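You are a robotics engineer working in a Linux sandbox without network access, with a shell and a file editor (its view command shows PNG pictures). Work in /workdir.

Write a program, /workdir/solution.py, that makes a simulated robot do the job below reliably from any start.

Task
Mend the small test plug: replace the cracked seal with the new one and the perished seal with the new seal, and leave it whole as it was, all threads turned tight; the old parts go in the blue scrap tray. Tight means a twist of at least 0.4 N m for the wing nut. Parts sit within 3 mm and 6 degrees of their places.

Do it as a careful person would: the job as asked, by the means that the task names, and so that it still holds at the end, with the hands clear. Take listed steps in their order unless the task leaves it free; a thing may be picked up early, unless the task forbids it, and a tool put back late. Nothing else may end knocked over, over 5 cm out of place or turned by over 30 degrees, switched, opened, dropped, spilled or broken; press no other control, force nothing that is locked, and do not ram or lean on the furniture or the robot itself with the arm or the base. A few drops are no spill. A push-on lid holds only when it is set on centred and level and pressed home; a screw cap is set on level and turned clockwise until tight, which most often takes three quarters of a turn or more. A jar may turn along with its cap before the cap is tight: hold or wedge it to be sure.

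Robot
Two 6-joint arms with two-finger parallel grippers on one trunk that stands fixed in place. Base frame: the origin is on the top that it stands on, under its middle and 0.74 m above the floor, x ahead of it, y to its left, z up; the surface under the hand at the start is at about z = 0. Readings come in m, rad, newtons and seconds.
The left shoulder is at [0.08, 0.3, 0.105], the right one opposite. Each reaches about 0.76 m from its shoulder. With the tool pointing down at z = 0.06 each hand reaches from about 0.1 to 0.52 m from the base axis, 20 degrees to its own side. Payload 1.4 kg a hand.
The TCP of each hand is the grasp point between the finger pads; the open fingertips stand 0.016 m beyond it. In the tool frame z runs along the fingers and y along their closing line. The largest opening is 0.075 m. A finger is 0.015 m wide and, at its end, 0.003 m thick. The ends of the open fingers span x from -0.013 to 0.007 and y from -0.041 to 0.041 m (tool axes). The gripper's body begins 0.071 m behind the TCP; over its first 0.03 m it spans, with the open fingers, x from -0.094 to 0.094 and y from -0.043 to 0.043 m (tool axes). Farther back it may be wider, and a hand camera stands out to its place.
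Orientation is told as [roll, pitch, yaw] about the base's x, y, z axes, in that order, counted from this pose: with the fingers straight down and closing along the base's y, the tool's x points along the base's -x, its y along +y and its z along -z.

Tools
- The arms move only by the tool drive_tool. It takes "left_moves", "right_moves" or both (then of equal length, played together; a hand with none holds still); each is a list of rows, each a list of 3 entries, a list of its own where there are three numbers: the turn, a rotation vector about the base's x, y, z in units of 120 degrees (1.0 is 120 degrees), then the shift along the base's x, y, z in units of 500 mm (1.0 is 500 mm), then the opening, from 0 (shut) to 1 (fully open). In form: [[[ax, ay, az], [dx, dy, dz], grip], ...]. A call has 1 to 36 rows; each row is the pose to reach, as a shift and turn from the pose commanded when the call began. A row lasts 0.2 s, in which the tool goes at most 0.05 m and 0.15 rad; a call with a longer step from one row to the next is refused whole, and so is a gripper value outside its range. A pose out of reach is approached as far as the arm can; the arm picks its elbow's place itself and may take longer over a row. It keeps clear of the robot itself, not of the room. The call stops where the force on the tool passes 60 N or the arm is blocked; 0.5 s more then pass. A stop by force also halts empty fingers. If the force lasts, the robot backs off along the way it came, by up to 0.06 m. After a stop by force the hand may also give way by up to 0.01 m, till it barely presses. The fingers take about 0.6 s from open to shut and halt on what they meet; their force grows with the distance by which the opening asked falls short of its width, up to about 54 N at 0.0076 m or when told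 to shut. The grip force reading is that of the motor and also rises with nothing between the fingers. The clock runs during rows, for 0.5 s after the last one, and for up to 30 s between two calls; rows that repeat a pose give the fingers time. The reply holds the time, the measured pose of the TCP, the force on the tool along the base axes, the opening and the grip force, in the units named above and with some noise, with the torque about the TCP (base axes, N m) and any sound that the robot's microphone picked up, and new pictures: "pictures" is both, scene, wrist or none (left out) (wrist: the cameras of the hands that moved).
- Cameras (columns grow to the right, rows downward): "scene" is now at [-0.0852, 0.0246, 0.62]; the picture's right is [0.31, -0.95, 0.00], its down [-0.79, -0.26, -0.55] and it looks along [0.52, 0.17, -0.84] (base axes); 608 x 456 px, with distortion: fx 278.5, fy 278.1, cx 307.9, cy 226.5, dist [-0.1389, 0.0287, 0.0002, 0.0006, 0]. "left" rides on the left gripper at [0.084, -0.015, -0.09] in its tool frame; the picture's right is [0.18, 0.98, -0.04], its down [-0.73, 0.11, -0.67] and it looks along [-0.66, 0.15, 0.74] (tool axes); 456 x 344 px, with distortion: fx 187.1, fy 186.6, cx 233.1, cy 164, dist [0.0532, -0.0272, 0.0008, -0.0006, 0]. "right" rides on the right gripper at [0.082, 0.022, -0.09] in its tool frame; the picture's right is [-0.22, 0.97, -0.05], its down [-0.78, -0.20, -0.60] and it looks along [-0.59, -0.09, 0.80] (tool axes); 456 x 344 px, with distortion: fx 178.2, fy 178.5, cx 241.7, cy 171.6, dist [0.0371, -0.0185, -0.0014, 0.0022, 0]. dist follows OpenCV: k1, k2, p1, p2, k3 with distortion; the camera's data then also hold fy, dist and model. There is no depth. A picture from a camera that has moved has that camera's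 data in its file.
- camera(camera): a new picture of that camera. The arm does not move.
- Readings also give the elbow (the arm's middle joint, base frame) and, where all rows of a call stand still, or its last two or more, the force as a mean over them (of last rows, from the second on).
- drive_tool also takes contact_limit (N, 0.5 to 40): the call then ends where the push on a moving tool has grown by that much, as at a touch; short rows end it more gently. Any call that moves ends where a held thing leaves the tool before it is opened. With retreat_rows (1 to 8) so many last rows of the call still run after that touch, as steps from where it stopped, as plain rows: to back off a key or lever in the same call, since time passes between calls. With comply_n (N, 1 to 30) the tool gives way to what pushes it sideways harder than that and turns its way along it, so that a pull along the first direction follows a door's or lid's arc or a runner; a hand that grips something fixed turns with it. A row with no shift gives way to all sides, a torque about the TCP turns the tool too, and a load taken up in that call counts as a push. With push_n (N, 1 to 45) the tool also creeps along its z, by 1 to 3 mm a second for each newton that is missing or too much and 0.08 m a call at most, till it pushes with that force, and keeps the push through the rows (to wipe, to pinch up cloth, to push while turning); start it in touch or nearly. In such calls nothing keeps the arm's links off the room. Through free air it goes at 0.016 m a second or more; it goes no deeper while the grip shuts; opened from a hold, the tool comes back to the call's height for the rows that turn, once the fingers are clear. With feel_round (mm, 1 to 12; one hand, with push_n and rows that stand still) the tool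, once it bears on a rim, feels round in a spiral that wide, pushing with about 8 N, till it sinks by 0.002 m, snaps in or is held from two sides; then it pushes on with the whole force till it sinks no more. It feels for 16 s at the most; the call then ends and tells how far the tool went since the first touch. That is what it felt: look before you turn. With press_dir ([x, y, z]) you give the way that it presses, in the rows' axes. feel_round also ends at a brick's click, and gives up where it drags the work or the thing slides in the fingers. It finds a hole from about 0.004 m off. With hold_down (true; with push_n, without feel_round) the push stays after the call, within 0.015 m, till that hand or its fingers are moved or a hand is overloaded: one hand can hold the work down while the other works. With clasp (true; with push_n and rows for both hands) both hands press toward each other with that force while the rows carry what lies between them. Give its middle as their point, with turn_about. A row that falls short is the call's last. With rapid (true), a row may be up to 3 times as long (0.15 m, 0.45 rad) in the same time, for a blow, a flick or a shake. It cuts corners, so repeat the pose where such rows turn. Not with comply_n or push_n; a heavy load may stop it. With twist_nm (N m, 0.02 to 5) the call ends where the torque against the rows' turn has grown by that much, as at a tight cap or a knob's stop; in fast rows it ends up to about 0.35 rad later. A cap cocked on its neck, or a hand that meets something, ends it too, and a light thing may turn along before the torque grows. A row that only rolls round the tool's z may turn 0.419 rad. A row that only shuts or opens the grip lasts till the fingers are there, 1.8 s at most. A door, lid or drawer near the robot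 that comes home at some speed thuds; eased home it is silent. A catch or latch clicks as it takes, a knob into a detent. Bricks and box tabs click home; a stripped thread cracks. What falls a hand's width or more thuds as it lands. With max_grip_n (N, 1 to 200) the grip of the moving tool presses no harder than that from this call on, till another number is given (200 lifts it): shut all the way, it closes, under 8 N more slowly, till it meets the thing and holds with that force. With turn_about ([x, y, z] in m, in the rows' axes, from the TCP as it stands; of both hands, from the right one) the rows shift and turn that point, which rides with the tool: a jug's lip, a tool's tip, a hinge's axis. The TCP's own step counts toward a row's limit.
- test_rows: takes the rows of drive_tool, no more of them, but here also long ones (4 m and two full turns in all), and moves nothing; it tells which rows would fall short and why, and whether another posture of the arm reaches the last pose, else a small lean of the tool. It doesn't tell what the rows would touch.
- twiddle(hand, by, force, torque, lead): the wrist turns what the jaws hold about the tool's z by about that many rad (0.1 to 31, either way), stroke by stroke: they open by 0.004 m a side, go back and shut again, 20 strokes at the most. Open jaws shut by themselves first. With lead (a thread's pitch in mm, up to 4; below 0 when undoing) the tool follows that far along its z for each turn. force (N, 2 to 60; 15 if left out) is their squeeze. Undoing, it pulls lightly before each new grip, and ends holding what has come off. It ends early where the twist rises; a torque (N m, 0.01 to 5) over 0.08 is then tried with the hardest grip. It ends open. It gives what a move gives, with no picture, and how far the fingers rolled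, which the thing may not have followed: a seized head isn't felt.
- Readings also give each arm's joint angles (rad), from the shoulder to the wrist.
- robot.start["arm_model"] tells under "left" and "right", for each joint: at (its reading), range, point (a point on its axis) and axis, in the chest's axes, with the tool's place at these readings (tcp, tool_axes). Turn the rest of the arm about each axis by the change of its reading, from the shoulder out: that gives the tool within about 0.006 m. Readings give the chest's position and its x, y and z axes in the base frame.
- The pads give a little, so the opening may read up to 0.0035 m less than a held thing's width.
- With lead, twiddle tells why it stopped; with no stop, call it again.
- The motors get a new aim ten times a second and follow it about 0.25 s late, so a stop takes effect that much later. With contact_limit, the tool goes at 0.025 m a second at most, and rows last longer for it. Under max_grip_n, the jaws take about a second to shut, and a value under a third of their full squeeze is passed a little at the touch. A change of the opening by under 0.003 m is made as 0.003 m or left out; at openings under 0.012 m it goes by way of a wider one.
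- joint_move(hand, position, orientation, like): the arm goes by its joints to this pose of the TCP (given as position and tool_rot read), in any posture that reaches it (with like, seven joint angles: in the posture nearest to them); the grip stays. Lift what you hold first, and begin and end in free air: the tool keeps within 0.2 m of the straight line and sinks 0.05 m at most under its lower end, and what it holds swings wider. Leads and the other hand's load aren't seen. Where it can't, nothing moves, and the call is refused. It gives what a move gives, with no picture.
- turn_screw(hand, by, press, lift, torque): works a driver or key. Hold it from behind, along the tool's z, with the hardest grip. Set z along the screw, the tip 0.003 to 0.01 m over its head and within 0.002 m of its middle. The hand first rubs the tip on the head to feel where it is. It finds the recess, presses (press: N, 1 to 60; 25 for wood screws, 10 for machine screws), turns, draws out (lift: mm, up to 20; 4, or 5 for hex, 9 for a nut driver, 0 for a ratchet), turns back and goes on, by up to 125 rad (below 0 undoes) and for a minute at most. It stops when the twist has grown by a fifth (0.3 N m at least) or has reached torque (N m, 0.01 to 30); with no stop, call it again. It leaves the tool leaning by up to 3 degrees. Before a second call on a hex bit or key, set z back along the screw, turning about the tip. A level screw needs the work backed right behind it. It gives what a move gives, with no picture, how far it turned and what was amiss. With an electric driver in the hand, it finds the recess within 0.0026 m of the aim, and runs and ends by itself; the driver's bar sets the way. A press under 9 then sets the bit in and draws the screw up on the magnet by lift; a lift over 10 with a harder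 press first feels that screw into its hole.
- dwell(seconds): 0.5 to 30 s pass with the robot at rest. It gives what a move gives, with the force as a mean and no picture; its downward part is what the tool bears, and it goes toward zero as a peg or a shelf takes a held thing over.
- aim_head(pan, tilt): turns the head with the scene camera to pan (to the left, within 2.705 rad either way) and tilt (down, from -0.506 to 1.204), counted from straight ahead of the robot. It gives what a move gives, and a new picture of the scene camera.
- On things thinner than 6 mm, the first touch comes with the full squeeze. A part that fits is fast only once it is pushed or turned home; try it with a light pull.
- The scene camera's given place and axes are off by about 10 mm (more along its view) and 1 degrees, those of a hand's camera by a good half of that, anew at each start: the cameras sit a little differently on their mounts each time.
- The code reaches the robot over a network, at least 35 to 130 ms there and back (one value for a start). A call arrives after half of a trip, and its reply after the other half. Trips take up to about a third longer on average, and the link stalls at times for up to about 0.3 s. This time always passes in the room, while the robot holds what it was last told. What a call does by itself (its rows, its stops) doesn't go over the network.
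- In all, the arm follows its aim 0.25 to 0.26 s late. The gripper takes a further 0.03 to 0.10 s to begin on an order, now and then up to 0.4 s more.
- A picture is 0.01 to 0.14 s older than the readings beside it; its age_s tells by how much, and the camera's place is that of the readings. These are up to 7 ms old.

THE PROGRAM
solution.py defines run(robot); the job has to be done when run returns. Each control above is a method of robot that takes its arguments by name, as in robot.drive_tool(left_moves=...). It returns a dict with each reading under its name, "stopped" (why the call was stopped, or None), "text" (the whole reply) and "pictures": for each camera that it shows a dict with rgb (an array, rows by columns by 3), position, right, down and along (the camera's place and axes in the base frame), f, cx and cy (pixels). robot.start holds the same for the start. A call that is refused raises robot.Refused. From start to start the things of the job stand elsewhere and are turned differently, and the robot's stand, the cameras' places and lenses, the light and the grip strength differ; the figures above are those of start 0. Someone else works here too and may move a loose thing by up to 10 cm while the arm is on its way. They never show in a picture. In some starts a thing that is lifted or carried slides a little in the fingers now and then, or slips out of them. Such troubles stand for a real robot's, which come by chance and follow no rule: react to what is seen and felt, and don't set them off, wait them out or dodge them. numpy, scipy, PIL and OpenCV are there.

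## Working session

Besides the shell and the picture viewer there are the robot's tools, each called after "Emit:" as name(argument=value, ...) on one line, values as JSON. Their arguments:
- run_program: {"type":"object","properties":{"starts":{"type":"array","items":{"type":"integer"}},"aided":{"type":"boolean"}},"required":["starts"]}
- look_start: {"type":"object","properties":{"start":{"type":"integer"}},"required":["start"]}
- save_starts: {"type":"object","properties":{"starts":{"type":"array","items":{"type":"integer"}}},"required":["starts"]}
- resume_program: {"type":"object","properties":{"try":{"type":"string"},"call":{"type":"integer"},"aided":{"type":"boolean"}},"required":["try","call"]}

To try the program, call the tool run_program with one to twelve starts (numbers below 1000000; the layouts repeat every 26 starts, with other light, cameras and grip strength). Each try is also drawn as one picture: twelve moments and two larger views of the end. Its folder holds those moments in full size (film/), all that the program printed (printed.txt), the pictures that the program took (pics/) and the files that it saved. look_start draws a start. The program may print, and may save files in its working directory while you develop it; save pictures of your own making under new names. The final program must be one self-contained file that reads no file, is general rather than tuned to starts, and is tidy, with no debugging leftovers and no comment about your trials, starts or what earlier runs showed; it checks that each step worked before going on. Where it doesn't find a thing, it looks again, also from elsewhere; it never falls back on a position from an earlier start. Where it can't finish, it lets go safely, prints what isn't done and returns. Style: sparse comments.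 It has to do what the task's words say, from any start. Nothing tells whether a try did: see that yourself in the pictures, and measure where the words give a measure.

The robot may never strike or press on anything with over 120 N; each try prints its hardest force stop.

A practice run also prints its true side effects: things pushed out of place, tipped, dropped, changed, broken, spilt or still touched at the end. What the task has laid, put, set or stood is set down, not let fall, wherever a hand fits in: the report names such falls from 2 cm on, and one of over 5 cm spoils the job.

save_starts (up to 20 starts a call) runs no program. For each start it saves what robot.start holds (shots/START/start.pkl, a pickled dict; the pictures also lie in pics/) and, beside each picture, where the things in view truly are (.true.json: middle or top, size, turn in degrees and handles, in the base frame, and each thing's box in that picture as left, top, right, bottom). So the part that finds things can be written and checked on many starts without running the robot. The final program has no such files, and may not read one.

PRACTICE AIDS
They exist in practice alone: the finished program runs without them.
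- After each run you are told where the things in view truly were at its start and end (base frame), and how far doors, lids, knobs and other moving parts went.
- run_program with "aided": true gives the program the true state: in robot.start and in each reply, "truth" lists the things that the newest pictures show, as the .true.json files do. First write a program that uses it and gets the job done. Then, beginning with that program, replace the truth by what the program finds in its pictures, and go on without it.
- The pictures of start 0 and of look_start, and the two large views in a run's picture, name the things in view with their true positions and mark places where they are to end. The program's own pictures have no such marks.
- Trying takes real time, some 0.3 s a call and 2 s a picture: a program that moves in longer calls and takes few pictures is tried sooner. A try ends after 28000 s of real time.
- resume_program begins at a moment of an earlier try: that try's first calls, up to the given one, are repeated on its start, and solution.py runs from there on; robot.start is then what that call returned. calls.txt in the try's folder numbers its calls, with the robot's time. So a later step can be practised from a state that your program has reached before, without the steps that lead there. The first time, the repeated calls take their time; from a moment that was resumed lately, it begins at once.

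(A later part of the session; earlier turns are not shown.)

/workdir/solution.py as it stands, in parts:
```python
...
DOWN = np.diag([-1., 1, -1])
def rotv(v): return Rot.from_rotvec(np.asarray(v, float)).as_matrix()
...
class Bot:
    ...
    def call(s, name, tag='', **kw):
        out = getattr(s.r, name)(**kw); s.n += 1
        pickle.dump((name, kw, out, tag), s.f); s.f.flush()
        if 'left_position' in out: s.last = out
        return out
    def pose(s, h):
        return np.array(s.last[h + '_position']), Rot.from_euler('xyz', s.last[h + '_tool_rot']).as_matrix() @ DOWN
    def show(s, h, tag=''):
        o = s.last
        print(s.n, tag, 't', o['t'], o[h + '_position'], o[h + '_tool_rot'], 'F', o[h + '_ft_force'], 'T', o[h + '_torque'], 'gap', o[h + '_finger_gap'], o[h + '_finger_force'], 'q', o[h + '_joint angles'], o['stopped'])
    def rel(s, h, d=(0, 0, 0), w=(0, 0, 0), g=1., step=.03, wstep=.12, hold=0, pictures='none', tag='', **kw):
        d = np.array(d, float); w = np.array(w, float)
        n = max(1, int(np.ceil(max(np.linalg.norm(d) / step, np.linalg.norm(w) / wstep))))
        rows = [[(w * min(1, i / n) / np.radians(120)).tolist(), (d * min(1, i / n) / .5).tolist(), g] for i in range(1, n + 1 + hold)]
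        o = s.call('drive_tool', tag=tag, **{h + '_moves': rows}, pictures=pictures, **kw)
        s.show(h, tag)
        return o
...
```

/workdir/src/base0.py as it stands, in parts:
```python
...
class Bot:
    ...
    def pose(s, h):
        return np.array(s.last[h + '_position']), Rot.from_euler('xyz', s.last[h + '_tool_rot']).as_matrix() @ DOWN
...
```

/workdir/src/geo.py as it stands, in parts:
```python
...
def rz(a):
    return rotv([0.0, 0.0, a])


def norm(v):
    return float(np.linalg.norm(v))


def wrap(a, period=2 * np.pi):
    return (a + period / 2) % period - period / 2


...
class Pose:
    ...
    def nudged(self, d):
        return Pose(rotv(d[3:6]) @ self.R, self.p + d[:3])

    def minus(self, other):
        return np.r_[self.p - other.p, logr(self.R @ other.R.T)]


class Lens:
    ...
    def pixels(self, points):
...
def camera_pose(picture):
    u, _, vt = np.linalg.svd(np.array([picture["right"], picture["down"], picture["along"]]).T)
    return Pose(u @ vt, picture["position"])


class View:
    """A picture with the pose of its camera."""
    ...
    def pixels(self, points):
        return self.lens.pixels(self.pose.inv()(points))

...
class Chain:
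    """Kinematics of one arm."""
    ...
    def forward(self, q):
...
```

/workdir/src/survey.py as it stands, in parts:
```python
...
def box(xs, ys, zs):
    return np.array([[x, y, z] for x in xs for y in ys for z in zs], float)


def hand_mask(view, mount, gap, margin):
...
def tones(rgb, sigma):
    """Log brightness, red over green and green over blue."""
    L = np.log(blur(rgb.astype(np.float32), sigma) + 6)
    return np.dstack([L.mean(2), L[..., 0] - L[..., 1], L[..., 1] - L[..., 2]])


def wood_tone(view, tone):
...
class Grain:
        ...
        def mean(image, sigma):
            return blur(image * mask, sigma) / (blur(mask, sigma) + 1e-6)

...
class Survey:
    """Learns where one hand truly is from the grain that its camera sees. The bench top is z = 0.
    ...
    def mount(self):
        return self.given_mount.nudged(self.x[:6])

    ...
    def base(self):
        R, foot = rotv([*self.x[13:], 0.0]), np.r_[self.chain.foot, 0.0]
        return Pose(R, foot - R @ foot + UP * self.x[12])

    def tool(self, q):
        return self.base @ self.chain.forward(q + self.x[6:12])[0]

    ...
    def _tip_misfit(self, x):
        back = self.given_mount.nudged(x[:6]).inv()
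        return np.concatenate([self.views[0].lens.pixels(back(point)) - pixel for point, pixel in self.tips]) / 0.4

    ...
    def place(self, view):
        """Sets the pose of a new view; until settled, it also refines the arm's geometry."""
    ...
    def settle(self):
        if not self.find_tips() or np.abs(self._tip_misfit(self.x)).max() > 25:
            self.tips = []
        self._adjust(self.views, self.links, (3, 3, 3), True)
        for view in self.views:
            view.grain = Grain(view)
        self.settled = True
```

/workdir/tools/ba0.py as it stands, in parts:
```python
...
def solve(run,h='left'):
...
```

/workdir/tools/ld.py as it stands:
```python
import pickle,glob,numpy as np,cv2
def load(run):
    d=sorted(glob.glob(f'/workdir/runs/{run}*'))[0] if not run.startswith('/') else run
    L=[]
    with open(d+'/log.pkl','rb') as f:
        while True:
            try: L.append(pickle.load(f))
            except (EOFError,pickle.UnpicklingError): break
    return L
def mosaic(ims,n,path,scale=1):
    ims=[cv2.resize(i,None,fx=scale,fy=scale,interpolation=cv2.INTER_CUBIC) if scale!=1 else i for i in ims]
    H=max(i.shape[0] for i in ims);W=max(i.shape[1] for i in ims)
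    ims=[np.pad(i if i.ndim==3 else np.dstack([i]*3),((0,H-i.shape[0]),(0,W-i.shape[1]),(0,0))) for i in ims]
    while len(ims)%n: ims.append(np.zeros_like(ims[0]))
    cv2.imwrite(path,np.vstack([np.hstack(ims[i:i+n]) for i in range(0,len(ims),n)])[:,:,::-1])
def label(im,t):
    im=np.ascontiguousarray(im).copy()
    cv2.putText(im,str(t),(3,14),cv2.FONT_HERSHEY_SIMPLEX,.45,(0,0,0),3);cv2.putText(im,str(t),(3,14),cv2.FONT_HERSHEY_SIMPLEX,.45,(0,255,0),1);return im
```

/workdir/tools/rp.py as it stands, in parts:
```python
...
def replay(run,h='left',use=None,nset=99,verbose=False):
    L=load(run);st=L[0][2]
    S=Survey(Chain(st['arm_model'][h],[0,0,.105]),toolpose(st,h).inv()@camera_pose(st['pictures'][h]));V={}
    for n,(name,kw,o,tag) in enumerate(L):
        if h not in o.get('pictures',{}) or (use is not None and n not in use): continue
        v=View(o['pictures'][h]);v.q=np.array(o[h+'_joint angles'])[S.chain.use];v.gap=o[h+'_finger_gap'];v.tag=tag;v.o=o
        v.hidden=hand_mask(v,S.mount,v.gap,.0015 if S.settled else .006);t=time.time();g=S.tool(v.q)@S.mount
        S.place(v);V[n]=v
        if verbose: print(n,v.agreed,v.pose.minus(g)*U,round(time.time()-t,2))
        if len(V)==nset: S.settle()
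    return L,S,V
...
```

View /workdir/view/a.png

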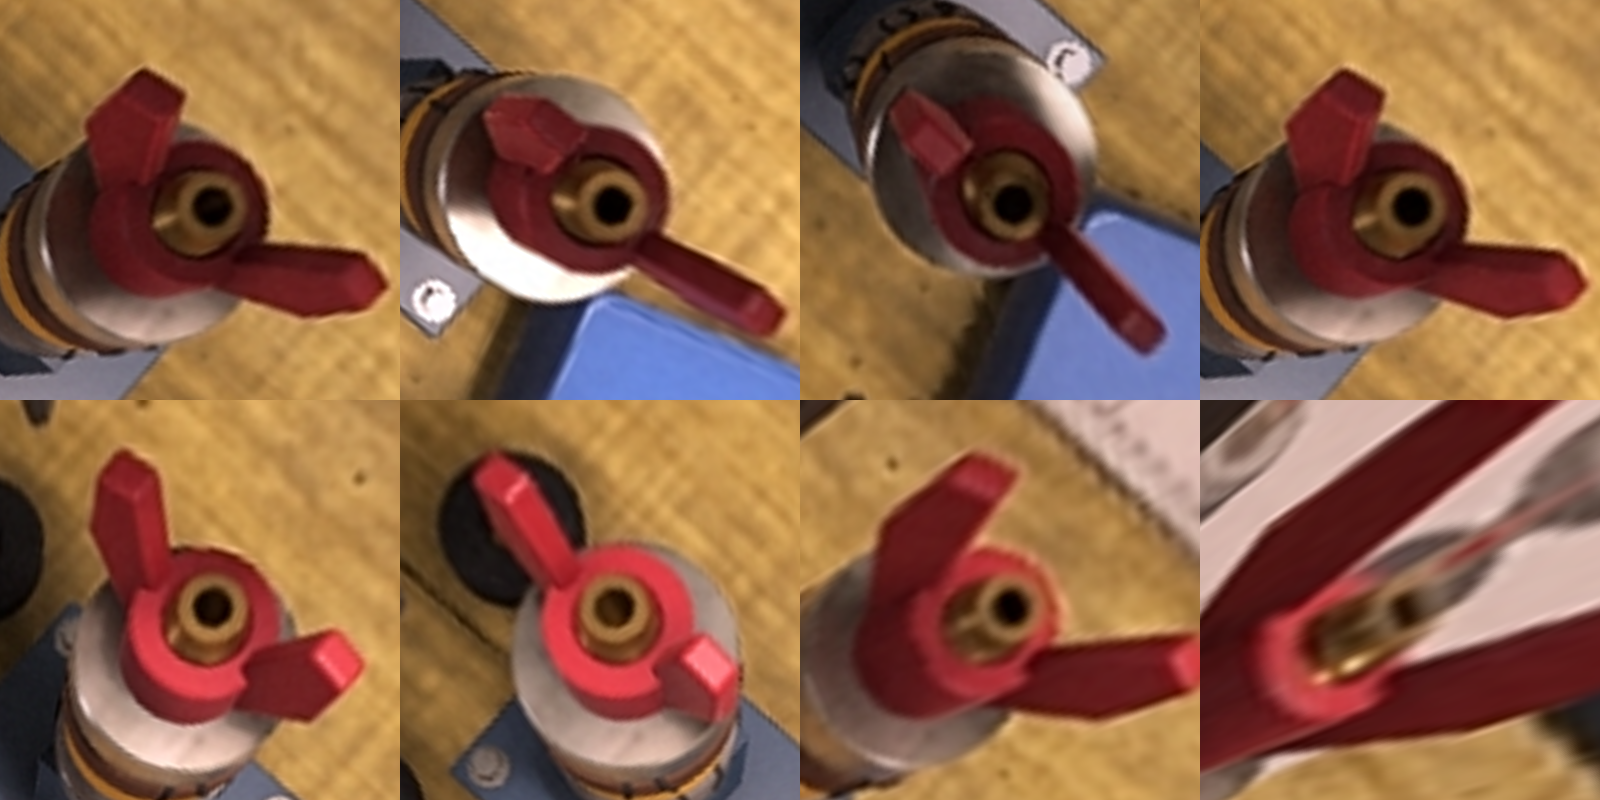

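```bash
cd /workdir; cat > src/see0.py <<'E'
from survey import *

def circle(r, z, n=24):
    a = np.arange(n) * 2 * np.pi / n
    return np.c_[r * np.cos(a), r * np.sin(a), np.full(n, z)]
WING = np.array([[.0135, .004], [.029, .019], [.0285, .032], [.021, .032], [.0135, .012]])
def nut_solids(wing=WING, hub=.012, th=.003):
    return [np.vstack([circle(.015, 0), circle(.015, hub)])] + [np.array([[s * r, y, z] for r, z in wing for y in (-th, th)]) for s in (-1, 1)]
def from_above(view, image, centre, half, cell):
    g = np.arange(-half, half + cell / 2, cell)
    X = np.dstack(list(np.meshgrid(g, g)) + [np.zeros((len(g),) * 2)]) + centre
    return cv2.remap(image, view.pixels(X).astype(np.float32), None, cv2.INTER_LINEAR), X
def redness(view):
    t = tones(view.rgb, .6); w = wood_tone(view, t)
    return np.clip((t[..., 1] - np.maximum(t[..., 2], 0) * .5 - .45) / .15, -1, 1) * ~view.hidden
def meet(rays):
    w = np.ones(len(rays)); P = np.array([np.eye(3) - np.outer(d, d) / (d @ d) for _, d in rays]); o = np.array([p for p, _ in rays])
    for sc in (.01, .005, .002, .001, .001):
        x = np.linalg.solve((P * w[:, None, None]).sum(0), np.einsum('n,nij,nj->i', w, P, o))
        e = np.linalg.norm(np.einsum('nij,nj->ni', P, x - o), axis=1); w = 1 / (1 + (e / sc) ** 2)
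    return x, e
def find_bore(view, c, half=.012):
    s = c[2] / .123; cell = .0004
    im, X = from_above(view, np.log(view.rgb[..., :2].mean(2).astype(np.float32) + 25), c, half + .008, cell)
    g = np.arange(-17, 18) * cell / s; r = np.hypot(*np.meshgrid(g, g))
    a, b = r < .0032, (r > .004) & (r < .0062)
    resp = cv2.filter2D(im, -1, (b / b.sum() - a / a.sum()).astype(np.float32))[20:-20, 20:-20]
    j, i = np.unravel_index(resp.argmax(), resp.shape)
    return X[20 + j, 20 + i], resp.max()
class Sil:
    def __init__(s, view, evidence, centre, radius):
        px = view.pixels(centre + box(*[(-radius, radius)] * 3))
        s.lo = np.clip(px.min(0), 0, view.lens.size - 2).astype(int); hi = np.clip(px.max(0), s.lo + 2, view.lens.size).astype(int)
        s.e = cv2.resize(evidence[s.lo[1]:hi[1], s.lo[0]:hi[0]].astype(np.float32), None, fx=2, fy=2); s.view = view
    def mask(s, solids):
        m = np.zeros(s.e.shape, np.uint8)
        for P in solids:
            px = (s.view.pixels(P) - s.lo) * 2 + .5
            cv2.fillConvexPoly(m, cv2.convexHull(np.clip(px * 16, -1e5, 1e5).astype(np.int32)), 1, 8, 4)
        return m
    def score(s, solids): return float((s.e * s.mask(solids)).sum()) / 4
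def climb(f, x, steps, rounds=4):
    x = np.array(x, float); steps = np.array(steps, float); best = f(x)
    for _ in range(rounds):
        for _ in range(12):
            moved = False
            for i in np.nonzero(steps)[0]:
                for sg in (1, -1):
                    y = x.copy(); y[i] += sg * steps[i]; v = f(y)
                    if v > best: x, best, moved = y, v, True; break
            if not moved: break
        steps = steps / 2
    return x, best
NUT = nut_solids()
def fit_nut(views, c, s, steps, rad=.05):
    S = [Sil(v, redness(v), np.array(c) + [0, 0, .015], rad) for v in views]
    f = lambda x: sum(q.score([Pose(rz(x[3]), x[:3])(P * s) for P in NUT]) for q in S)
    a = max(np.arange(0, np.pi, .2), key=lambda a: f(np.r_[c, a]))
    return climb(f, np.r_[c, a], list(steps) + [.1], 5)
def find_plug(views, c):
    x, _ = fit_nut(views, [c[0], c[1], .105], 1, [.01, .01, .005], .07)
    top = x[:3] * [1, 1, .123 / .1045]
    top, e = meet([(v.pose.p, find_bore(v, top, .006)[0] - v.pose.p) for v in views])
    return top, x, e
E
cd tools; cat > an4.py <<'E'
from rp import *
from see0 import *
import json
S,V=pickle.load(open('/tmp/v003.pkl','rb'))
vs=[V[i] for i in (8,10,12,14,16,18,20)]
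t=time.time();top,x,e=find_plug(vs,[.33,.16]);print(top*1e3,x*[1e3,1e3,1e3,57.3],e*1e3,time.time()-t)
s=top[2]/.123;vs+=[V[21],V[22]]
Q=[Sil(v,redness(v),top,.035) for v in vs]
sol=lambda y:[Pose(rz(y[3]),y[:3])(P*s) for P in nut_solids(y[6:].reshape(-1,2),y[4],y[5])]
for q in Q:
    m=q.mask([np.vstack([circle(.0098*s,.1165*s),circle(.007*s,.123*s)])+[top[0],top[1],0]]);q.e[m>0]=0
y,b=climb(lambda y:sum(q.score(sol(y)) for q in Q),np.r_[x,.012,.003,WING.ravel()],[.001]*3+[.03]+[.001]*12)
print(y*1e3,y[2]/s)
ims=[]
for q in Q:
    m=cv2.resize(q.mask(sol(y)),None,fx=2,fy=2);im=cv2.resize(q.view.rgb[q.lo[1]:q.lo[1]+m.shape[0]//4,q.lo[0]:q.lo[0]+m.shape[1]//4],None,fx=4,fy=4,interpolation=cv2.INTER_CUBIC)
    cv2.drawContours(im,cv2.findContours(m,0,1)[0],-1,(0,255,0));ims.append(im)
mosaic(ims[1:],4,'../view/a.png',.7)
R=[]
for k in range(26):
    T={t['name']:t for t in json.load(open(f'../shots/{k}/pics/000_scene.true.json'))['things']};z0=T['leaflet']['foot_top_z'][0]
    R.append([T['test plug body']['foot_top_z'][1]-z0,T['test plug body']['foot_top_z'][0]-z0,T['pressure plate']['size'][0],T['yellow spacer']['size'][0],*T['wing nut']['size'],T['cracked seal']['centre'][2]-z0,*(np.r_[T['yellow spacer']['foot_top_z'],T['pressure plate']['foot_top_z'],T['wing nut']['foot_top_z'],T['new seal']['top_z']]-z0)])
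R=np.array(R);print(R[:,0].min(),R[:,0].max());R=R/R[:,:1]*123;print(R.mean(0),R.std(0))
E
python3 an4.py
```

```text
[320.83 149.05 129.25] [320.   149.38 110.63  41.9 ] [0.16 0.21 0.1  0.16 0.18 0.31 0.2 ] 0.3871285915374756
[320.5  149.12 110.25 723.75  12.5    3.    15.12   1.63  28.38  17.    28.    29.5   20.62  31.25  10.75  12.  ] 0.10491652032433302
0.114 0.132
[123.    30.03  50.    48.1   58.08  30.03  31.97  66.2   72.45  82.43  94.91 104.85 104.81 136.9   12.43] [0.   0.41 0.39 0.42 0.37 0.3  0.29 0.29 0.31 0.37 0.41 0.47 0.49 0.51 0.45]
```

View /workdir/view/a.png

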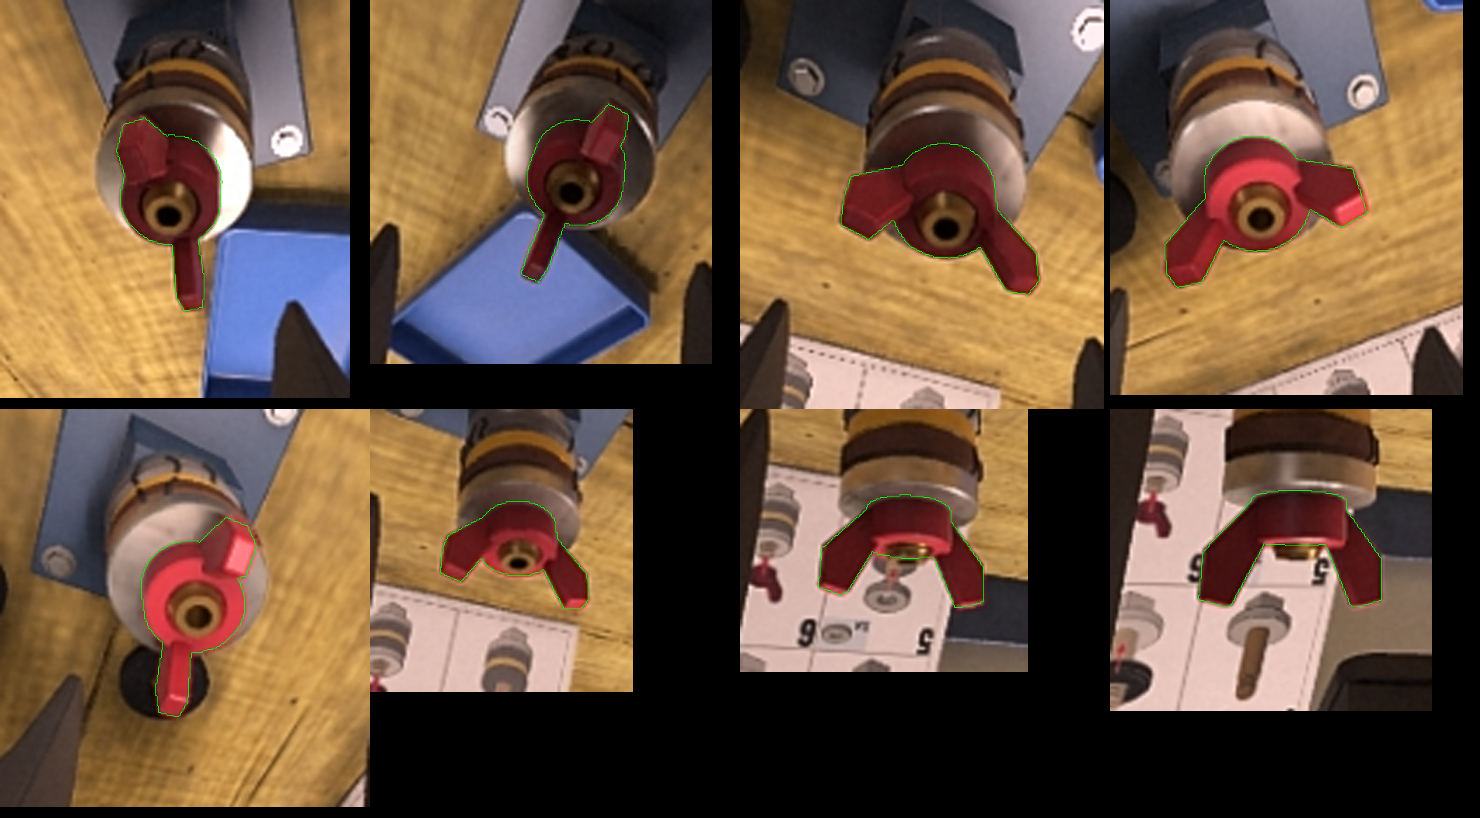

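```bash
cd /workdir; sed -i 's/^WING = .*/WING = np.array([[.0145, .0015], [.0288, .0175], [.0283, .0305], [.021, .0317], [.0112, .012]])/; s/hub=.012, th/hub=.0128, th/' src/see0.py
cat > src/dev.py <<'E'
import pickle as _pk, time as _tm, builtins as _bi
_LOG = open("trace.txt", "w")
def dbg(*a):
    with np.printoptions(precision=2, suppress=True, linewidth=250):
        _bi.print(*[round(x, 3) if isinstance(x, float) else x for x in a], file=_LOG, flush=True)
class Rec:
    def __init__(s, robot):
        s._r = robot; s._f = open("log.pkl", "wb"); s.n = 0; s.start = robot.start; s.Refused = robot.Refused; s.tag = ""
        _pk.dump(("start", {}, robot.start, ""), s._f)
    def __getattr__(s, name):
        def f(**kw):
            out = getattr(s._r, name)(**kw); s.n += 1
            _pk.dump((name, kw, out, s.tag), s._f); s._f.flush()
            return out
        return f
E
cat > src/arm0.py <<'E'
from see0 import *
class Arm:
    def __init__(s, robot, h):
        s.r, s.h, s.o = robot, h, robot.start
        s.chain = Chain(s.o['arm_model'][h], np.array([0, 0, .105])) if 'arm_model' in s.o else None
        if s.chain and h in s.o.get('pictures', {}): s.S = Survey(s.chain, s.read().inv() @ camera_pose(s.o['pictures'][h]))
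        s.cmd = s.read(); s.g = 1.
    def read(s): return Pose(Rotation.from_euler('xyz', s.o[s.h + '_tool_rot']).as_matrix() @ DOWN, s.o[s.h + '_position'])
    @property
    def q(s): return np.array(s.o[s.h + '_joint angles'])[s.chain.use]
    @property
    def gap(s): return s.o[s.h + '_finger_gap']
    def pose(s): return s.S.tool(s.q)
    def az(s, p): return np.arctan2(*(np.array(p[:2]) - s.chain.foot)[::-1])
    def ik(s, T, q=None):
        q = s.q if q is None else q; T = s.S.base.inv() @ T; off = s.S.x[6:12]
        for _ in range(30):
            P, J = s.chain.forward(q + off); e = T.minus(P)
            if np.abs(e).max() < 1e-4: break
            d = np.linalg.solve(J.T @ J + 1e-5 * np.eye(6), J.T @ e); q = q + d / max(1, np.abs(d).max() / .4)
        return q
    def at(s, p, yaw, tilt=0.):
        a = s.az(p)
        return Pose(rotv(tilt * np.array([np.sin(a), -np.cos(a), 0])) @ rz(yaw) @ DOWN, p)
    def show(s, tag=''):
        o = s.o; h = s.h; T = s.pose(); e = Rotation.from_matrix(T.R @ DOWN).as_euler('zyx') * 57.3
        extra = [l for l in o['text'].split('\n') if not l.startswith(('left', 'right', 't:', 'chest', 'head'))]
        dbg(s.r.n, tag, o['t'], T.p * 1e3, e, 'lag', s.cmd.minus(s.read()) * np.repeat([1e3, 57.3], 3), 'F', o[h + '_ft_force'], 'T', o[h + '_torque'], 'gap', o[h + '_finger_gap'] * 1e3, o[h + '_finger_force'], *extra)
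    def play(s, poses, g=None, tag='', **kw):
        if g is not None: s.g = g
        for k in range(0, len(poses), 36):
            part = poses[k:k + 36]
            rows = [[(d[3:] / np.radians(120)).tolist(), (d[:3] / .5).tolist(), s.g] for P in part for d in [P.minus(s.cmd)]]
            s.r.tag = tag
            s.o = s.r.drive_tool(**{s.h + '_moves': rows}, **kw); s.cmd = part[-1]
            s.show(tag)
            if s.o['stopped'] or 'push_n' in kw or 'comply_n' in kw: s.cmd = s.read()
            if s.o['stopped']: break
    def toread(s, T): return s.chain.forward(s.ik(T))[0]
    def line(s, A, B, step, wstep):
        d = B.minus(A); n = max(1, int(np.ceil(max(norm(d[:3]) / step, norm(d[3:]) / wstep))))
        return [A.nudged(d * i / n) for i in range(1, n + 1)]
    def go(s, T, step=.03, wstep=.14, fix=0, **kw):
        R = s.toread(T); s.play(s.line(s.cmd, R, step, wstep), **kw)
        for _ in range(fix):
            e = R.minus(s.read())
            if norm(e[:3]) < .0007: break
            s.play([s.cmd.nudged(e * [1, 1, 1, .5, .5, .5])], tag='fix'); s.cmd = R
    def grip(s, g, n=2, **kw): s.play([s.cmd] * n, g=g, tag='grip', **kw)
    def look(s, free=True):
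        o = s.r.camera(camera=s.h); s.truth = o.get('truth', [])
        if s.h + '_position' in o: s.o = o
        v = View(o['pictures'][s.h]); v.q = s.q; v.gap = s.gap; v.free = free
        v.hidden = hand_mask(v, s.S.mount, v.gap, .0015 if s.S.settled else .006)
        s.S.place(v); v.tool = v.pose @ s.S.mount.inv()
        dbg(s.r.n, '   look', v.agreed, v.tool.p * 1e3, v.tool.minus(s.pose()) * np.repeat([1e3, 57.3], 3))
        return v
    def tell(s, *names):
        for t in s.truth:
            if t['name'] in names: dbg('      TRUE', t['name'], t['centre'], t.get('yaw'), t.get('tilt'), t.get('foot_top_z', t.get('top_z')))
def thing(o, name): return [t for t in o['truth'] if t['name'] == name]
def survey(a, c, low):
    az = a.az(c); u = np.array([np.cos(az), np.sin(az), 0]); w = np.cross(UP, u); c = np.r_[c[:2], 0]
    r = norm(c[:2] - a.chain.foot); t = .15 + max(0, r - .3) * 1.8
    a.play(a.line(a.cmd, Pose(rotv([0, -.25, 0]) @ DOWN, [.33, a.cmd.p[1], .2]), .03, .14))
    a.go(a.at(low + UP * .2, az, .15)); a.look()
    a.go(a.at(low + UP * .14, az, .05)); a.look()
    a.go(a.at(low + UP * .07, az, 0)); a.look()
    a.go(a.at(low + UP * .2, az, .15))
    V = []
    for d, roll in ((-.06, 0), (-.02, .8), (-.01, 1.5), (-.02, 0), (-.02, -.8), (-.01, -1.5)):
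        a.go(a.at(c + u * d + UP * .19, az + roll, t)); V.append(a.look())
    a.S.settle(); dbg('x', a.S.x * np.r_[[1e3] * 3, [57.3] * 9, 1e3, 57.3, 57.3], a.S._tip_misfit(a.S.x))
    top, x, e = find_plug(V, c); dbg('plug', top * 1e3, x * [1e3, 1e3, 1e3, 57.3], e * 1e3); a.tell('test plug body', 'wing nut', 'leaflet')
    a.go(a.at(c + UP * .19, az, t))
    return top, x[3], t
E
cat > src/e3.py <<'E'
def run(robot):
    robot = Rec(robot); a = Arm(robot, 'left')
    c = np.array(thing(robot.start, 'wing nut')[0]['centre']); low = np.array([.27, .28, 0])
    top, ang, t = survey(a, c, low); s = top[2] / .123; az = a.az(top)
    a.go(a.at(low + UP * .19, 0, t)); a.go(a.at(low + UP * .026, 0), g=.3, fix=1); a.look()
    a.go(a.at(low + UP * .008, 0), step=.001, contact_limit=4., tag='touch'); a.look(False)
    for k in range(3):
        a.play([a.cmd.nudged(np.r_[0, 0, -.002, 0, 0, 0])] * 3, tag='press'); a.look(False)
    a.go(a.at(low + UP * .19, 0, t), g=1.)
    yaw = az - .8 + wrap(ang - az + .8, np.pi)
    a.go(a.at(np.r_[top[:2], .18], yaw, .03), fix=1); a.look()
    _pk.dump((a.S, top, ang, yaw), open('state.pkl', 'wb'))
    z = .1049 * s + TIP + .002
    a.go(a.at(np.r_[top[:2], z], yaw), g=.6, step=.015, fix=2); a.look()
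    a.grip(0., max_grip_n=30.); a.look(False)
    for k in range(7):
        a.play([a.toread(a.at(np.r_[top[:2], z], yaw + .35 * k + .07 * min(i, 5))) for i in range(1, 8)], tag='turn'); a.look(False); a.tell('wing nut', 'test plug body')
E
cat > build.sh <<'E'
#!/bin/bash
# usage: build.sh file...   (joins src files into solution.py)
cd /workdir/src; for f in "$@"; do grep -v -E '^from (geo|survey|see0|arm0|sight|arm|scene|job) import' $f.py; done > ../solution.py
E
chmod +x build.sh; ./build.sh geo survey see0 dev arm0 e3; sed -i "s/_pk.dump((a.S, top, ang, yaw), open('state.pkl', 'wb'))/pass/" solution.py
```

```text
(no output)
```

Emit:
run_program(starts=[0,26], aided=true)

```text
start 0: the program ran to its end; ended at 68 s after 57 calls; force stops 0; side effects: tp nut is still touched; tp nut was turned back after it was tightened; picture: runs/005_start0/film.png
truly, at the start (base frame, m): new seal middle [0.264, 0.053, 0.007]; yellow spacer middle [0.318, 0.148, 0.082], turned -139.0 degrees; new seal middle [0.204, 0.156, 0.007]; pressure plate middle [0.318, 0.148, 0.105], turned -139.0 degrees; wing nut middle [0.318, 0.148, 0.127], turned -139.0 degrees; cracked seal middle [0.318, 0.148, 0.07]; perished seal middle [0.318, 0.148, 0.093]; blue scrap tray inside top [0.436, 0.279, 0.004], turned -158.0 degrees; blue scrap tray middle [0.436, 0.279, 0.016], turned -158.0 degrees; test plug body middle [0.318, 0.148, 0.081], turned -139.0 degrees; leaflet middle [0.475, -0.131, 0.137], turned -136.0 degrees
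truly, at the end (base frame, m): new seal middle [0.264, 0.053, 0.007]; yellow spacer middle [0.318, 0.149, 0.082], turned -104.0 degrees; new seal middle [0.204, 0.156, 0.007]; pressure plate middle [0.317, 0.149, 0.106], turned -109.0 degrees; wing nut middle [0.318, 0.148, 0.128], turned -8.0 degrees; cracked seal middle [0.318, 0.15, 0.07]; perished seal middle [0.318, 0.15, 0.094]; blue scrap tray inside top [0.436, 0.279, 0.004], turned -158.0 degrees; test plug body middle [0.318, 0.148, 0.081], turned -136.0 degrees; blue scrap tray middle [0.436, 0.279, 0.016], turned -158.0 degrees; leaflet middle [0.475, -0.131, 0.137], turned -136.0 degrees

start 26: the program ran to its end; ended at 66 s after 56 calls; force stops 0; side effects: tp nut is still touched; tp nut was turned back after it was tightened; picture: runs/005_start26/film.png
truly, at the start (base frame, m): new seal middle [0.264, 0.053, 0.007]; yellow spacer middle [0.318, 0.148, 0.082], turned -138.0 degrees; new seal middle [0.204, 0.156, 0.007]; pressure plate middle [0.318, 0.148, 0.106], turned -139.0 degrees; wing nut middle [0.318, 0.148, 0.128], turned -139.0 degrees; cracked seal middle [0.318, 0.148, 0.07]; perished seal middle [0.318, 0.148, 0.094]; blue scrap tray inside top [0.436, 0.279, 0.004], turned -158.0 degrees; blue scrap tray middle [0.436, 0.279, 0.016], turned -158.0 degrees; test plug body middle [0.318, 0.148, 0.081], turned -139.0 degrees; leaflet middle [0.476, -0.13, 0.137], turned -136.0 degrees
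truly, at the end (base frame, m): new seal middle [0.264, 0.053, 0.007]; yellow spacer middle [0.318, 0.148, 0.082], turned -119.0 degrees; new seal middle [0.204, 0.156, 0.007]; pressure plate middle [0.318, 0.148, 0.106], turned -115.0 degrees; wing nut middle [0.318, 0.148, 0.128], turned -25.0 degrees; cracked seal middle [0.319, 0.149, 0.07]; perished seal middle [0.319, 0.149, 0.094]; blue scrap tray inside top [0.436, 0.279, 0.004], turned -158.0 degrees; test plug body middle [0.318, 0.148, 0.081], turned -136.0 degrees; blue scrap tray middle [0.436, 0.279, 0.016], turned -158.0 degrees; leaflet middle [0.476, -0.13, 0.137], turned -136.0 degrees
```

```bash
cd /workdir; cat $(ls -d runs/*_start0 | tail -1)/trace.txt; grep -E "look|^x|plug|touch|press|TRUE wing" $(ls -d runs/*_start26 | tail -1)/trace.txt | cut -c1-200
```

```text
1  1.4 [328.34 297.12 203.  ] [  0.05 -14.93  -0.33] lag [-0.9  -0.4   0.9   0.39 -0.11 -0.02] F [2.0, 0.6, 1.8] T [0.04, 0.03, 0.0] gap 74.9 0.1
2  2.9 [272.5  279.69 199.94] [-30.03  -8.68  -1.06] lag [-2.52  0.2  -0.05  0.34  0.22 -0.6 ] F [1.8, 0.6, 2.0] T [-0.02, 0.02, -0.02] gap 74.9 0.0
3    look 0 [272.5  279.69 199.94] [ 0.  0.  0.  0. -0.  0.]
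4  4.1 [269.28 280.88 141.8 ] [-30.31  -3.    -0.25] lag [ 0.8  -0.9  -1.94  0.06  0.16 -0.21] F [-0.3, -0.4, 0.5] T [0.0, 0.01, -0.02] gap 74.9 0.0
5    look 160 [274.5  281.5  141.27] [ 0.05 -0.32  0.04 -0.   -0.02 -0.15]
6  5.7 [269.16 281.31  71.78] [-30.18   0.04   0.33] lag [ 0.67 -1.17 -2.08 -0.41  0.11 -0.26] F [-0.1, 0.2, 1.3] T [-0.01, 0.07, 0.02] gap 74.9 0.1
7    look 195 [269.37 281.06  72.28] [ 0.1  -0.19  0.05 -0.04 -0.02 -0.06]
8  7.7 [269.96 279.6  197.54] [-30.63  -8.22  -0.95] lag [ 0.13  0.49  2.3   0.05 -0.38  0.06] F [-1.7, 0.6, -2.2] T [0.01, -0.03, 0.01] gap 74.9 0.1
9  9.2 [264.87 179.64 189.99] [-30.9   -7.11  -4.2 ] lag [ 1.69 -1.41  0.01 -0.14 -0.3   0.08] F [-1.4, 0.2, -1.9] T [0.07, -0.03, 0.03] gap 74.9 0.0
10    look 271 [263.28 181.31 188.31] [ 0.03  0.25 -0.58  0.15  0.1  -0.02]
11  11.5 [299.66 159.1  189.3 ] [14.93 -7.1  -4.02] lag [ 1.25 -0.56  0.71 -0.36 -0.24  0.27] F [-2.9, 0.7, -2.5] T [-0.01, -0.04, -0.04] gap 74.9 0.0
12    look 331 [299.96 158.32 188.9 ] [-0.37 -0.52 -0.51  0.05  0.09 -0.22]
13  13.8 [310.32 152.18 189.73] [54.89 -7.25 -4.32] lag [-0.84  1.05  0.22 -0.06 -0.12  0.34] F [1.3, -0.4, 0.3] T [0.03, 0.02, -0.04] gap 74.9 0.0
14    look 214 [310.13 151.54 189.72] [-0.3  -0.4  -0.34 -0.01  0.08 -0.1 ]
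15  17.0 [301.29 157.32 189.4 ] [-30.59  -7.18  -4.79] lag [-0.7   0.66  0.46  0.5  -0.21 -0.28] F [0.4, -1.3, 1.4] T [0.0, 0.02, 0.04] gap 74.9 0.1
16    look 252 [301.32 158.47 189.85] [ 0.68  0.94 -0.55  0.06  0.13  0.37]
17  19.4 [301.52 159.09 189.47] [-76.1   -7.19  -4.33] lag [-1.08 -0.67  0.25  0.07 -0.14 -0.46] F [-2.0, 0.7, -1.6] T [0.0, -0.02, 0.04] gap 74.9 0.0
18    look 182 [301.92 158.58 189.22] [ 0.11 -0.19 -0.14  0.02 -0.02  0.02]
19  21.5 [310.68 153.17 189.14] [-116.49   -7.17   -4.32] lag [-1.02 -0.09  0.58 -0.07 -0.23 -0.19] F [0.8, -1.1, 0.1] T [-0.05, -0.04, 0.04] gap 74.9 0.0
20    look 309 [311.34 153.98 189.07] [ 0.56  0.82 -0.09 -0.03  0.02  0.28]
x [-1.41  2.11 -2.46 -0.38 -0.36 -0.15 -0.    0.36  0.49 -1.18  0.26 -2.13 -1.97  0.02 -0.91] [ 0.24  0.38 -0.38 -0.05]
plug [320.19 150.52 129.06] [319.88 150.5  110.31  41.54] [0.07 0.14 0.07 0.14 0.11 0.11]
      TRUE wing nut [0.318, 0.148, 0.127] -139.0 0 [0.11, 0.144]
      TRUE test plug body [0.318, 0.148, 0.081] -139.0 0 [0.032, 0.13]
      TRUE leaflet [0.475, -0.131, 0.137] -136.0 0 [0.0, 0.274]
21  25.3 [318.16 148.17 189.79] [-31.17  -7.42  -4.21] lag [ 0.42  0.02  0.35 -0.28 -0.07  0.39] F [-1.5, 0.6, -1.0] T [0.0, -0.01, -0.03] gap 74.9 0.0
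22  27.0 [272.63 280.82 189.14] [ 0.12 -8.46 -0.56] lag [-2.45 -0.49  0.58 -0.14  0.01 -0.22] F [-0.3, -0.6, 0.8] T [0.02, 0.01, -0.03] gap 74.9 0.1
23  28.8 [270.49 279.43  27.59] [ 0.05 -0.28 -0.06] lag [-0.39  0.64 -2.06 -0.04  0.22 -0.1 ] F [1.0, 0.0, 1.7] T [-0.01, 0.03, 0.01] gap 22.2 0.0
24 fix 29.6 [269.78 280.67  25.08] [ 0.28 -0.23  0.05] lag [ 0.13  0.19 -1.31  0.    0.28 -0.33] F [-1.3, 0.4, 0.9] T [0.02, 0.06, -0.01] gap 22.2 0.1
25    look 199 [269.61 279.55  25.69] [-0.17 -1.13  0.61 -0.14  0.02 -0.1 ]
26 touch 34.0 [269.98 280.52  13.53] [ 0.05  0.18 -0.03] lag [-0.11 -0.18 -5.93  0.09 -0.17 -0.05] F [-0.7, 0.8, 0.7] T [-0.02, 0.0, -0.01] gap 22.2 0.1 stopped in row 18 (left hand): the force on the tool changed by as much as was asked; the commanded pose now lies on the row's line, as far along as the tool got
27    look 166 [270.8  280.13  14.14] [ 0.82 -0.39  0.61 -0.08 -0.    0.02]
28 press 35.5 [270.26 280.96  13.49] [ 0.11  0.12 -0.04] lag [-0.5  -0.3  -1.7  -0.    0.11  0.  ] F [1.2, -0.2, 1.9] T [0.03, 0.06, 0.03] gap 22.2 0.0
29    look 168 [271.1  280.11  14.01] [ 0.85 -0.86  0.52 -0.07 -0.01 -0.04]
30 press 37.0 [270.7  280.46  13.4 ] [ 0.05  0.   -0.05] lag [-0.7  -0.3  -3.7  -0.    0.11  0.  ] F [-0.8, -0.4, 4.0] T [0.04, -0.04, 0.01] gap 22.2 0.1
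31    look 165 [271.08 280.13  13.99] [ 0.38 -0.34  0.59 -0.08  0.04  0.02]
32 press 38.5 [270.7  280.46  13.4 ] [ 0.05  0.   -0.05] lag [-0.7  -0.2  -5.6  -0.    0.11  0.  ] F [0.8, -0.8, 6.0] T [0.06, -0.01, -0.02] gap 22.2 0.1
33    look 167 [271.05 280.12  14.02] [ 0.36 -0.34  0.62 -0.11  0.05  0.02]
34  40.8 [269.7  280.13 187.65] [ 0.06 -8.49 -0.96] lag [-0.05 -0.32  1.94  0.15  0.02 -0.18] F [-1.0, -0.5, -1.6] T [0.04, -0.01, 0.02] gap 74.9 0.0
35  45.1 [320.19 151.07 179.28] [-137.97   -1.5    -1.39] lag [ 0.27 -0.4   0.61  0.54 -0.08 -0.43] F [1.8, -0.3, 1.6] T [0.04, 0.02, 0.04] gap 74.9 0.0
36 fix 45.9 [320.23 150.27 179.09] [-138.47   -1.72   -0.92] lag [ 0.44 -0.3   0.93  0.37  0.17 -0.24] F [0.1, 0.0, -0.1] T [-0.02, 0.04, 0.01] gap 74.9 0.1
37    look 380 [320.93 150.93 179.13] [ 0.7   0.65  0.03 -0.18 -0.01  0.2 ]
38  47.6 [320.93 151.39 130.82] [-138.39   -0.47   -0.1 ] lag [-0.25 -0.88 -2.28 -0.01  0.39 -0.02] F [1.2, -1.7, 1.4] T [0.06, 0.05, 0.02] gap 44.9 0.0
39 fix 48.5 [319.76 150.85 126.76] [-138.55    0.12    0.36] lag [-0.21 -1.06 -1.26 -0.35  0.1   0.21] F [-0.9, 1.0, -0.9] T [0.03, -0.02, 0.03] gap 44.9 0.1
40 fix 49.3 [320.95 150.48 126.2 ] [-138.44    0.02    0.2 ] lag [-0.41  0.24  2.54 -0.23 -0.02  0.21] F [2.1, -1.1, 2.3] T [0.05, 0.02, 0.01] gap 44.9 0.1
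41    look 339 [321.43 150.03 126.25] [ 0.48 -0.45  0.05 -0.06 -0.1  -0.09]
42 grip 51.2 [320.31 150.45 125.97] [-138.44    0.07    0.32] lag [ 0.15  0.02  1.72 -0.34 -0.09  0.05] F [-1.4, 1.2, 1.0] T [-0.06, -0.12, 0.0] gap 30.4 26.2
43    look 351 [320.84 150.4  125.94] [ 0.53 -0.05 -0.03 -0.1  -0.06 -0.03]
44 turn 53.6 [319.77 151.22 126.53] [-120.45    0.06    0.24] lag [ 0.29 -0.52  1.76 -0.17 -0.14  1.99] F [0.4, 0.6, 0.1] T [-0.01, -0.02, -0.27] gap 30.4 26.3
45    look 366 [320.28 150.64 126.01] [ 0.51 -0.58 -0.51 -0.01 -0.05 -0.24]
      TRUE wing nut [0.318, 0.148, 0.127] -122.0 0 [0.111, 0.144]
      TRUE test plug body [0.318, 0.148, 0.081] -136.0 0 [0.032, 0.13]
46 turn 56.2 [319.69 149.75 126.07] [-101.19    0.17    0.38] lag [ 0.48  0.6   1.75 -0.31 -0.14  2.9 ] F [-0.4, -0.2, 0.8] T [0.01, 0.08, -0.29] gap 30.8 26.6
47    look 347 [319.99 149.45 126.04] [ 0.3  -0.3  -0.03  0.01 -0.1  -0.34]
      TRUE wing nut [0.318, 0.148, 0.127] -109.0 0 [0.111, 0.144]
      TRUE test plug body [0.318, 0.148, 0.081] -136.0 0 [0.032, 0.13]
48 turn 58.5 [319.55 149.48 126.51] [-79.76  -0.02   0.14] lag [ 0.46  0.65  1.23 -0.03  0.08  1.35] F [0.4, 0.8, 0.4] T [0.02, 0.12, -0.04] gap 30.8 26.5
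49    look 313 [320.28 149.47 126.21] [ 0.73 -0.01 -0.3  -0.05 -0.08 -0.02]
      TRUE wing nut [0.318, 0.148, 0.128] -88.0 0 [0.111, 0.145]
      TRUE test plug body [0.318, 0.148, 0.081] -136.0 0 [0.032, 0.13]
50 turn 60.9 [319.97 149.28 126.7 ] [-59.66  -0.38  -0.07] lag [0.23 0.72 1.27 0.06 0.43 1.29] F [1.3, 0.7, 0.1] T [-0.04, 0.15, -0.04] gap 30.8 26.4
51    look 301 [320.38 149.51 126.29] [ 0.41  0.23 -0.41  0.01 -0.05 -0.02]
      TRUE wing nut [0.317, 0.148, 0.128] -68.0 0 [0.111, 0.145]
      TRUE test plug body [0.318, 0.148, 0.081] -136.0 0 [0.032, 0.13]
52 turn 63.2 [320.43 149.65 126.91] [-39.43  -0.31  -0.11] lag [-0.33  0.38  1.26  0.08  0.35  1.12] F [0.9, -0.3, 0.7] T [0.09, 0.09, -0.04] gap 30.8 26.0
53    look 261 [320.85 149.87 126.35] [ 0.42  0.21 -0.56  0.04 -0.05 -0.08]
      TRUE wing nut [0.318, 0.148, 0.128] -48.0 0 [0.111, 0.145]
      TRUE test plug body [0.318, 0.148, 0.081] -136.0 0 [0.032, 0.13]
54 turn 65.6 [321.18 149.75 126.97] [-19.43  -0.2    0.12] lag [-0.75  0.59  1.21 -0.12  0.19  1.3 ] F [-0.8, 0.2, 0.1] T [-0.14, -0.05, -0.04] gap 30.8 26.4
55    look 301 [321.16 150.03 126.52] [-0.01  0.28 -0.46  0.08  0.05 -0.06]
      TRUE wing nut [0.318, 0.148, 0.128] -28.0 0 [0.111, 0.145]
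      TRUE test plug body [0.318, 0.148, 0.081] -136.0 0 [0.032, 0.13]
56 turn 67.9 [321.24 150.63 127.11] [ 0.68 -0.14  0.24] lag [-1.01  0.18  0.9  -0.25  0.09  1.24] F [0.0, -0.4, 0.3] T [-0.1, -0.11, -0.09] gap 30.8 27.0
57    look 372 [321.31 150.41 126.63] [ 0.07 -0.22 -0.48  0.01  0.08 -0.11]
      TRUE wing nut [0.318, 0.148, 0.128] -8.0 0 [0.111, 0.145]
      TRUE test plug body [0.318, 0.148, 0.081] -136.0 0 [0.032, 0.13]
3    look 0 [271.81 278.96 199.64] [ 0. -0. -0. -0. -0. -0.]
5    look 215 [274.37 279.65 134.72] [ 0.01 -0.41 -0.11 -0.    0.02 -0.18]
7    look 281 [268.61 280.59  73.18] [-0.19 -0.42  0.03 -0.09  0.05 -0.1 ]
10    look 392 [263.52 183.14 193.05] [ 0.24  0.31 -0.26  0.05  0.02  0.08]
12    look 419 [300.34 158.57 189.09] [-0.17 -0.33 -0.41  0.07  0.03 -0.18]
14    look 253 [309.8  153.1  189.88] [-0.06 -0.28 -0.1   0.03 -0.04 -0.13]
16    look 373 [299.71 158.96 190.14] [-0.13  0.22 -0.38  0.14  0.08 -0.01]
18    look 247 [301.21 158.63 188.65] [ 0.39  0.6  -0.27 -0.01  0.07  0.27]
20    look 383 [310.02 153.12 188.41] [ 0.23  0.57 -0.58  0.1   0.06  0.18]
x [-9.22  3.36  1.05  0.41 -0.38  0.24 -0.    0.2   0.58 -1.08  0.23 -2.22 -1.79 -0.02 -0.87] [ 0.31  0.22 -0.08  0.03]
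plug [319.   150.58 129.77] [318.   150.5  111.25  41.18] [0.2  0.18 0.18 0.18 0.12 0.33]
      TRUE wing nut [0.318, 0.148, 0.128] -139.0 0 [0.111, 0.145]
      TRUE test plug body [0.318, 0.148, 0.081] -139.0 0 [0.032, 0.13]
25    look 217 [269.25 280.39  25.5 ] [ 0.94  0.04  0.25 -0.11 -0.13  0.02]
26 touch 33.8 [270.06 279.26  14.33] [ 0.13  0.07 -0.11] lag [-0.23  0.67 -6.18  0.04 -0.12 -0.08] F [0.1, -0.5, -0.7] T [0.0, 0.0, 0.02] gap 22.7 0.0 stopped in row 19 (left hand): the force on the t
27    look 199 [270.82 278.99  14.52] [ 0.76 -0.26  0.19  0.05  0.03 -0.05]
28 press 35.2 [270.82 278.98  13.77] [ 0.07 -0.04 -0.12] lag [-0.8   0.1  -1.9   0.05  0.23 -0.  ] F [-0.6, 0.4, 1.5] T [0.03, -0.04, -0.03] gap 22.7 0.2
29    look 185 [271.29 278.96  14.3 ] [ 0.47 -0.02  0.54  0.06  0.04  0.  ]
30 press 36.5 [270.82 278.98  13.77] [ 0.07 -0.04 -0.12] lag [-0.9   0.1  -3.8   0.05  0.23 -0.  ] F [0.7, -0.5, 3.2] T [0.02, 0.04, -0.02] gap 22.7 0.0
31    look 185 [271.26 278.96  14.35] [ 0.44 -0.02  0.58  0.04 -0.02  0.01]
32 press 38.0 [270.82 278.98  13.77] [ 0.07 -0.04 -0.12] lag [-0.9   0.2  -5.7   0.05  0.23  0.11] F [-0.7, -0.4, 5.5] T [0.05, 0.03, -0.01] gap 22.7 0.0
33    look 186 [271.26 278.95  14.31] [ 0.44 -0.04  0.54  0.06  0.02 -0.  ]
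37    look 477 [318.92 149.63 179.13] [ 0.52 -0.02 -0.07 -0.08 -0.11  0.1 ]
40    look 394 [319.43 149.15 128.88] [ 0.04 -1.3   0.55 -0.12 -0.2  -0.08]
42    look 415 [318.98 149.97 127.13] [-0.24 -1.07 -0.43 -0.05 -0.03 -0.08]
44    look 411 [318.52 149.08 127.03] [ 0.19 -1.12 -0.5  -0.03 -0.01 -0.37]
      TRUE wing nut [0.318, 0.148, 0.128] -134.0 0 [0.111, 0.145]
      TRUE test plug body [0.318, 0.148, 0.081] -136.0 0 [0.032, 0.13]
46    look 427 [319.06 149.1  127.05] [ 0.13 -1.3  -0.13 -0.11 -0.11 -0.32]
      TRUE wing nut [0.318, 0.148, 0.128] -127.0 0 [0.111, 0.145]
      TRUE test plug body [0.318, 0.148, 0.081] -136.0 0 [0.032, 0.13]
48    look 382 [319.51 149.08 127.13] [ 0.18 -1.24 -0.42 -0.08 -0.15 -0.27]
      TRUE wing nut [0.318, 0.148, 0.128] -106.0 0 [0.111, 0.145]
      TRUE test plug body [0.318, 0.148, 0.081] -136.0 0 [0.032, 0.13]
50    look 365 [319.87 149.3  127.19] [ 0.15 -1.37 -0.26 -0.13 -0.2  -0.36]
      TRUE wing nut [0.318, 0.148, 0.128] -85.0 0 [0.111, 0.145]
      TRUE test plug body [0.318, 0.148, 0.081] -136.0 0 [0.032, 0.13]
52    look 359 [320.34 149.59 127.32] [-0.07 -1.24 -0.53 -0.11 -0.01 -0.25]
      TRUE wing nut [0.318, 0.148, 0.128] -65.0 0 [0.111, 0.145]
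      TRUE test plug body [0.318, 0.148, 0.081] -136.0 0 [0.032, 0.13]
54    look 404 [320.68 149.95 127.59] [ 0.13 -1.07 -0.41 -0.08 -0.09 -0.27]
      TRUE wing nut [0.318, 0.148, 0.128] -45.0 0 [0.111, 0.145]
      TRUE test plug body [0.318, 0.148, 0.081] -136.0 0 [0.032, 0.13]
56    look 468 [320.68 150.34 127.71] [-0.19 -0.66 -0.59  0.05  0.08 -0.2 ]
      TRUE wing nut [0.318, 0.148, 0.128] -25.0 0 [0.111, 0.145]
      TRUE test plug body [0.318, 0.148, 0.081] -136.0 0 [0.032, 0.13]
```

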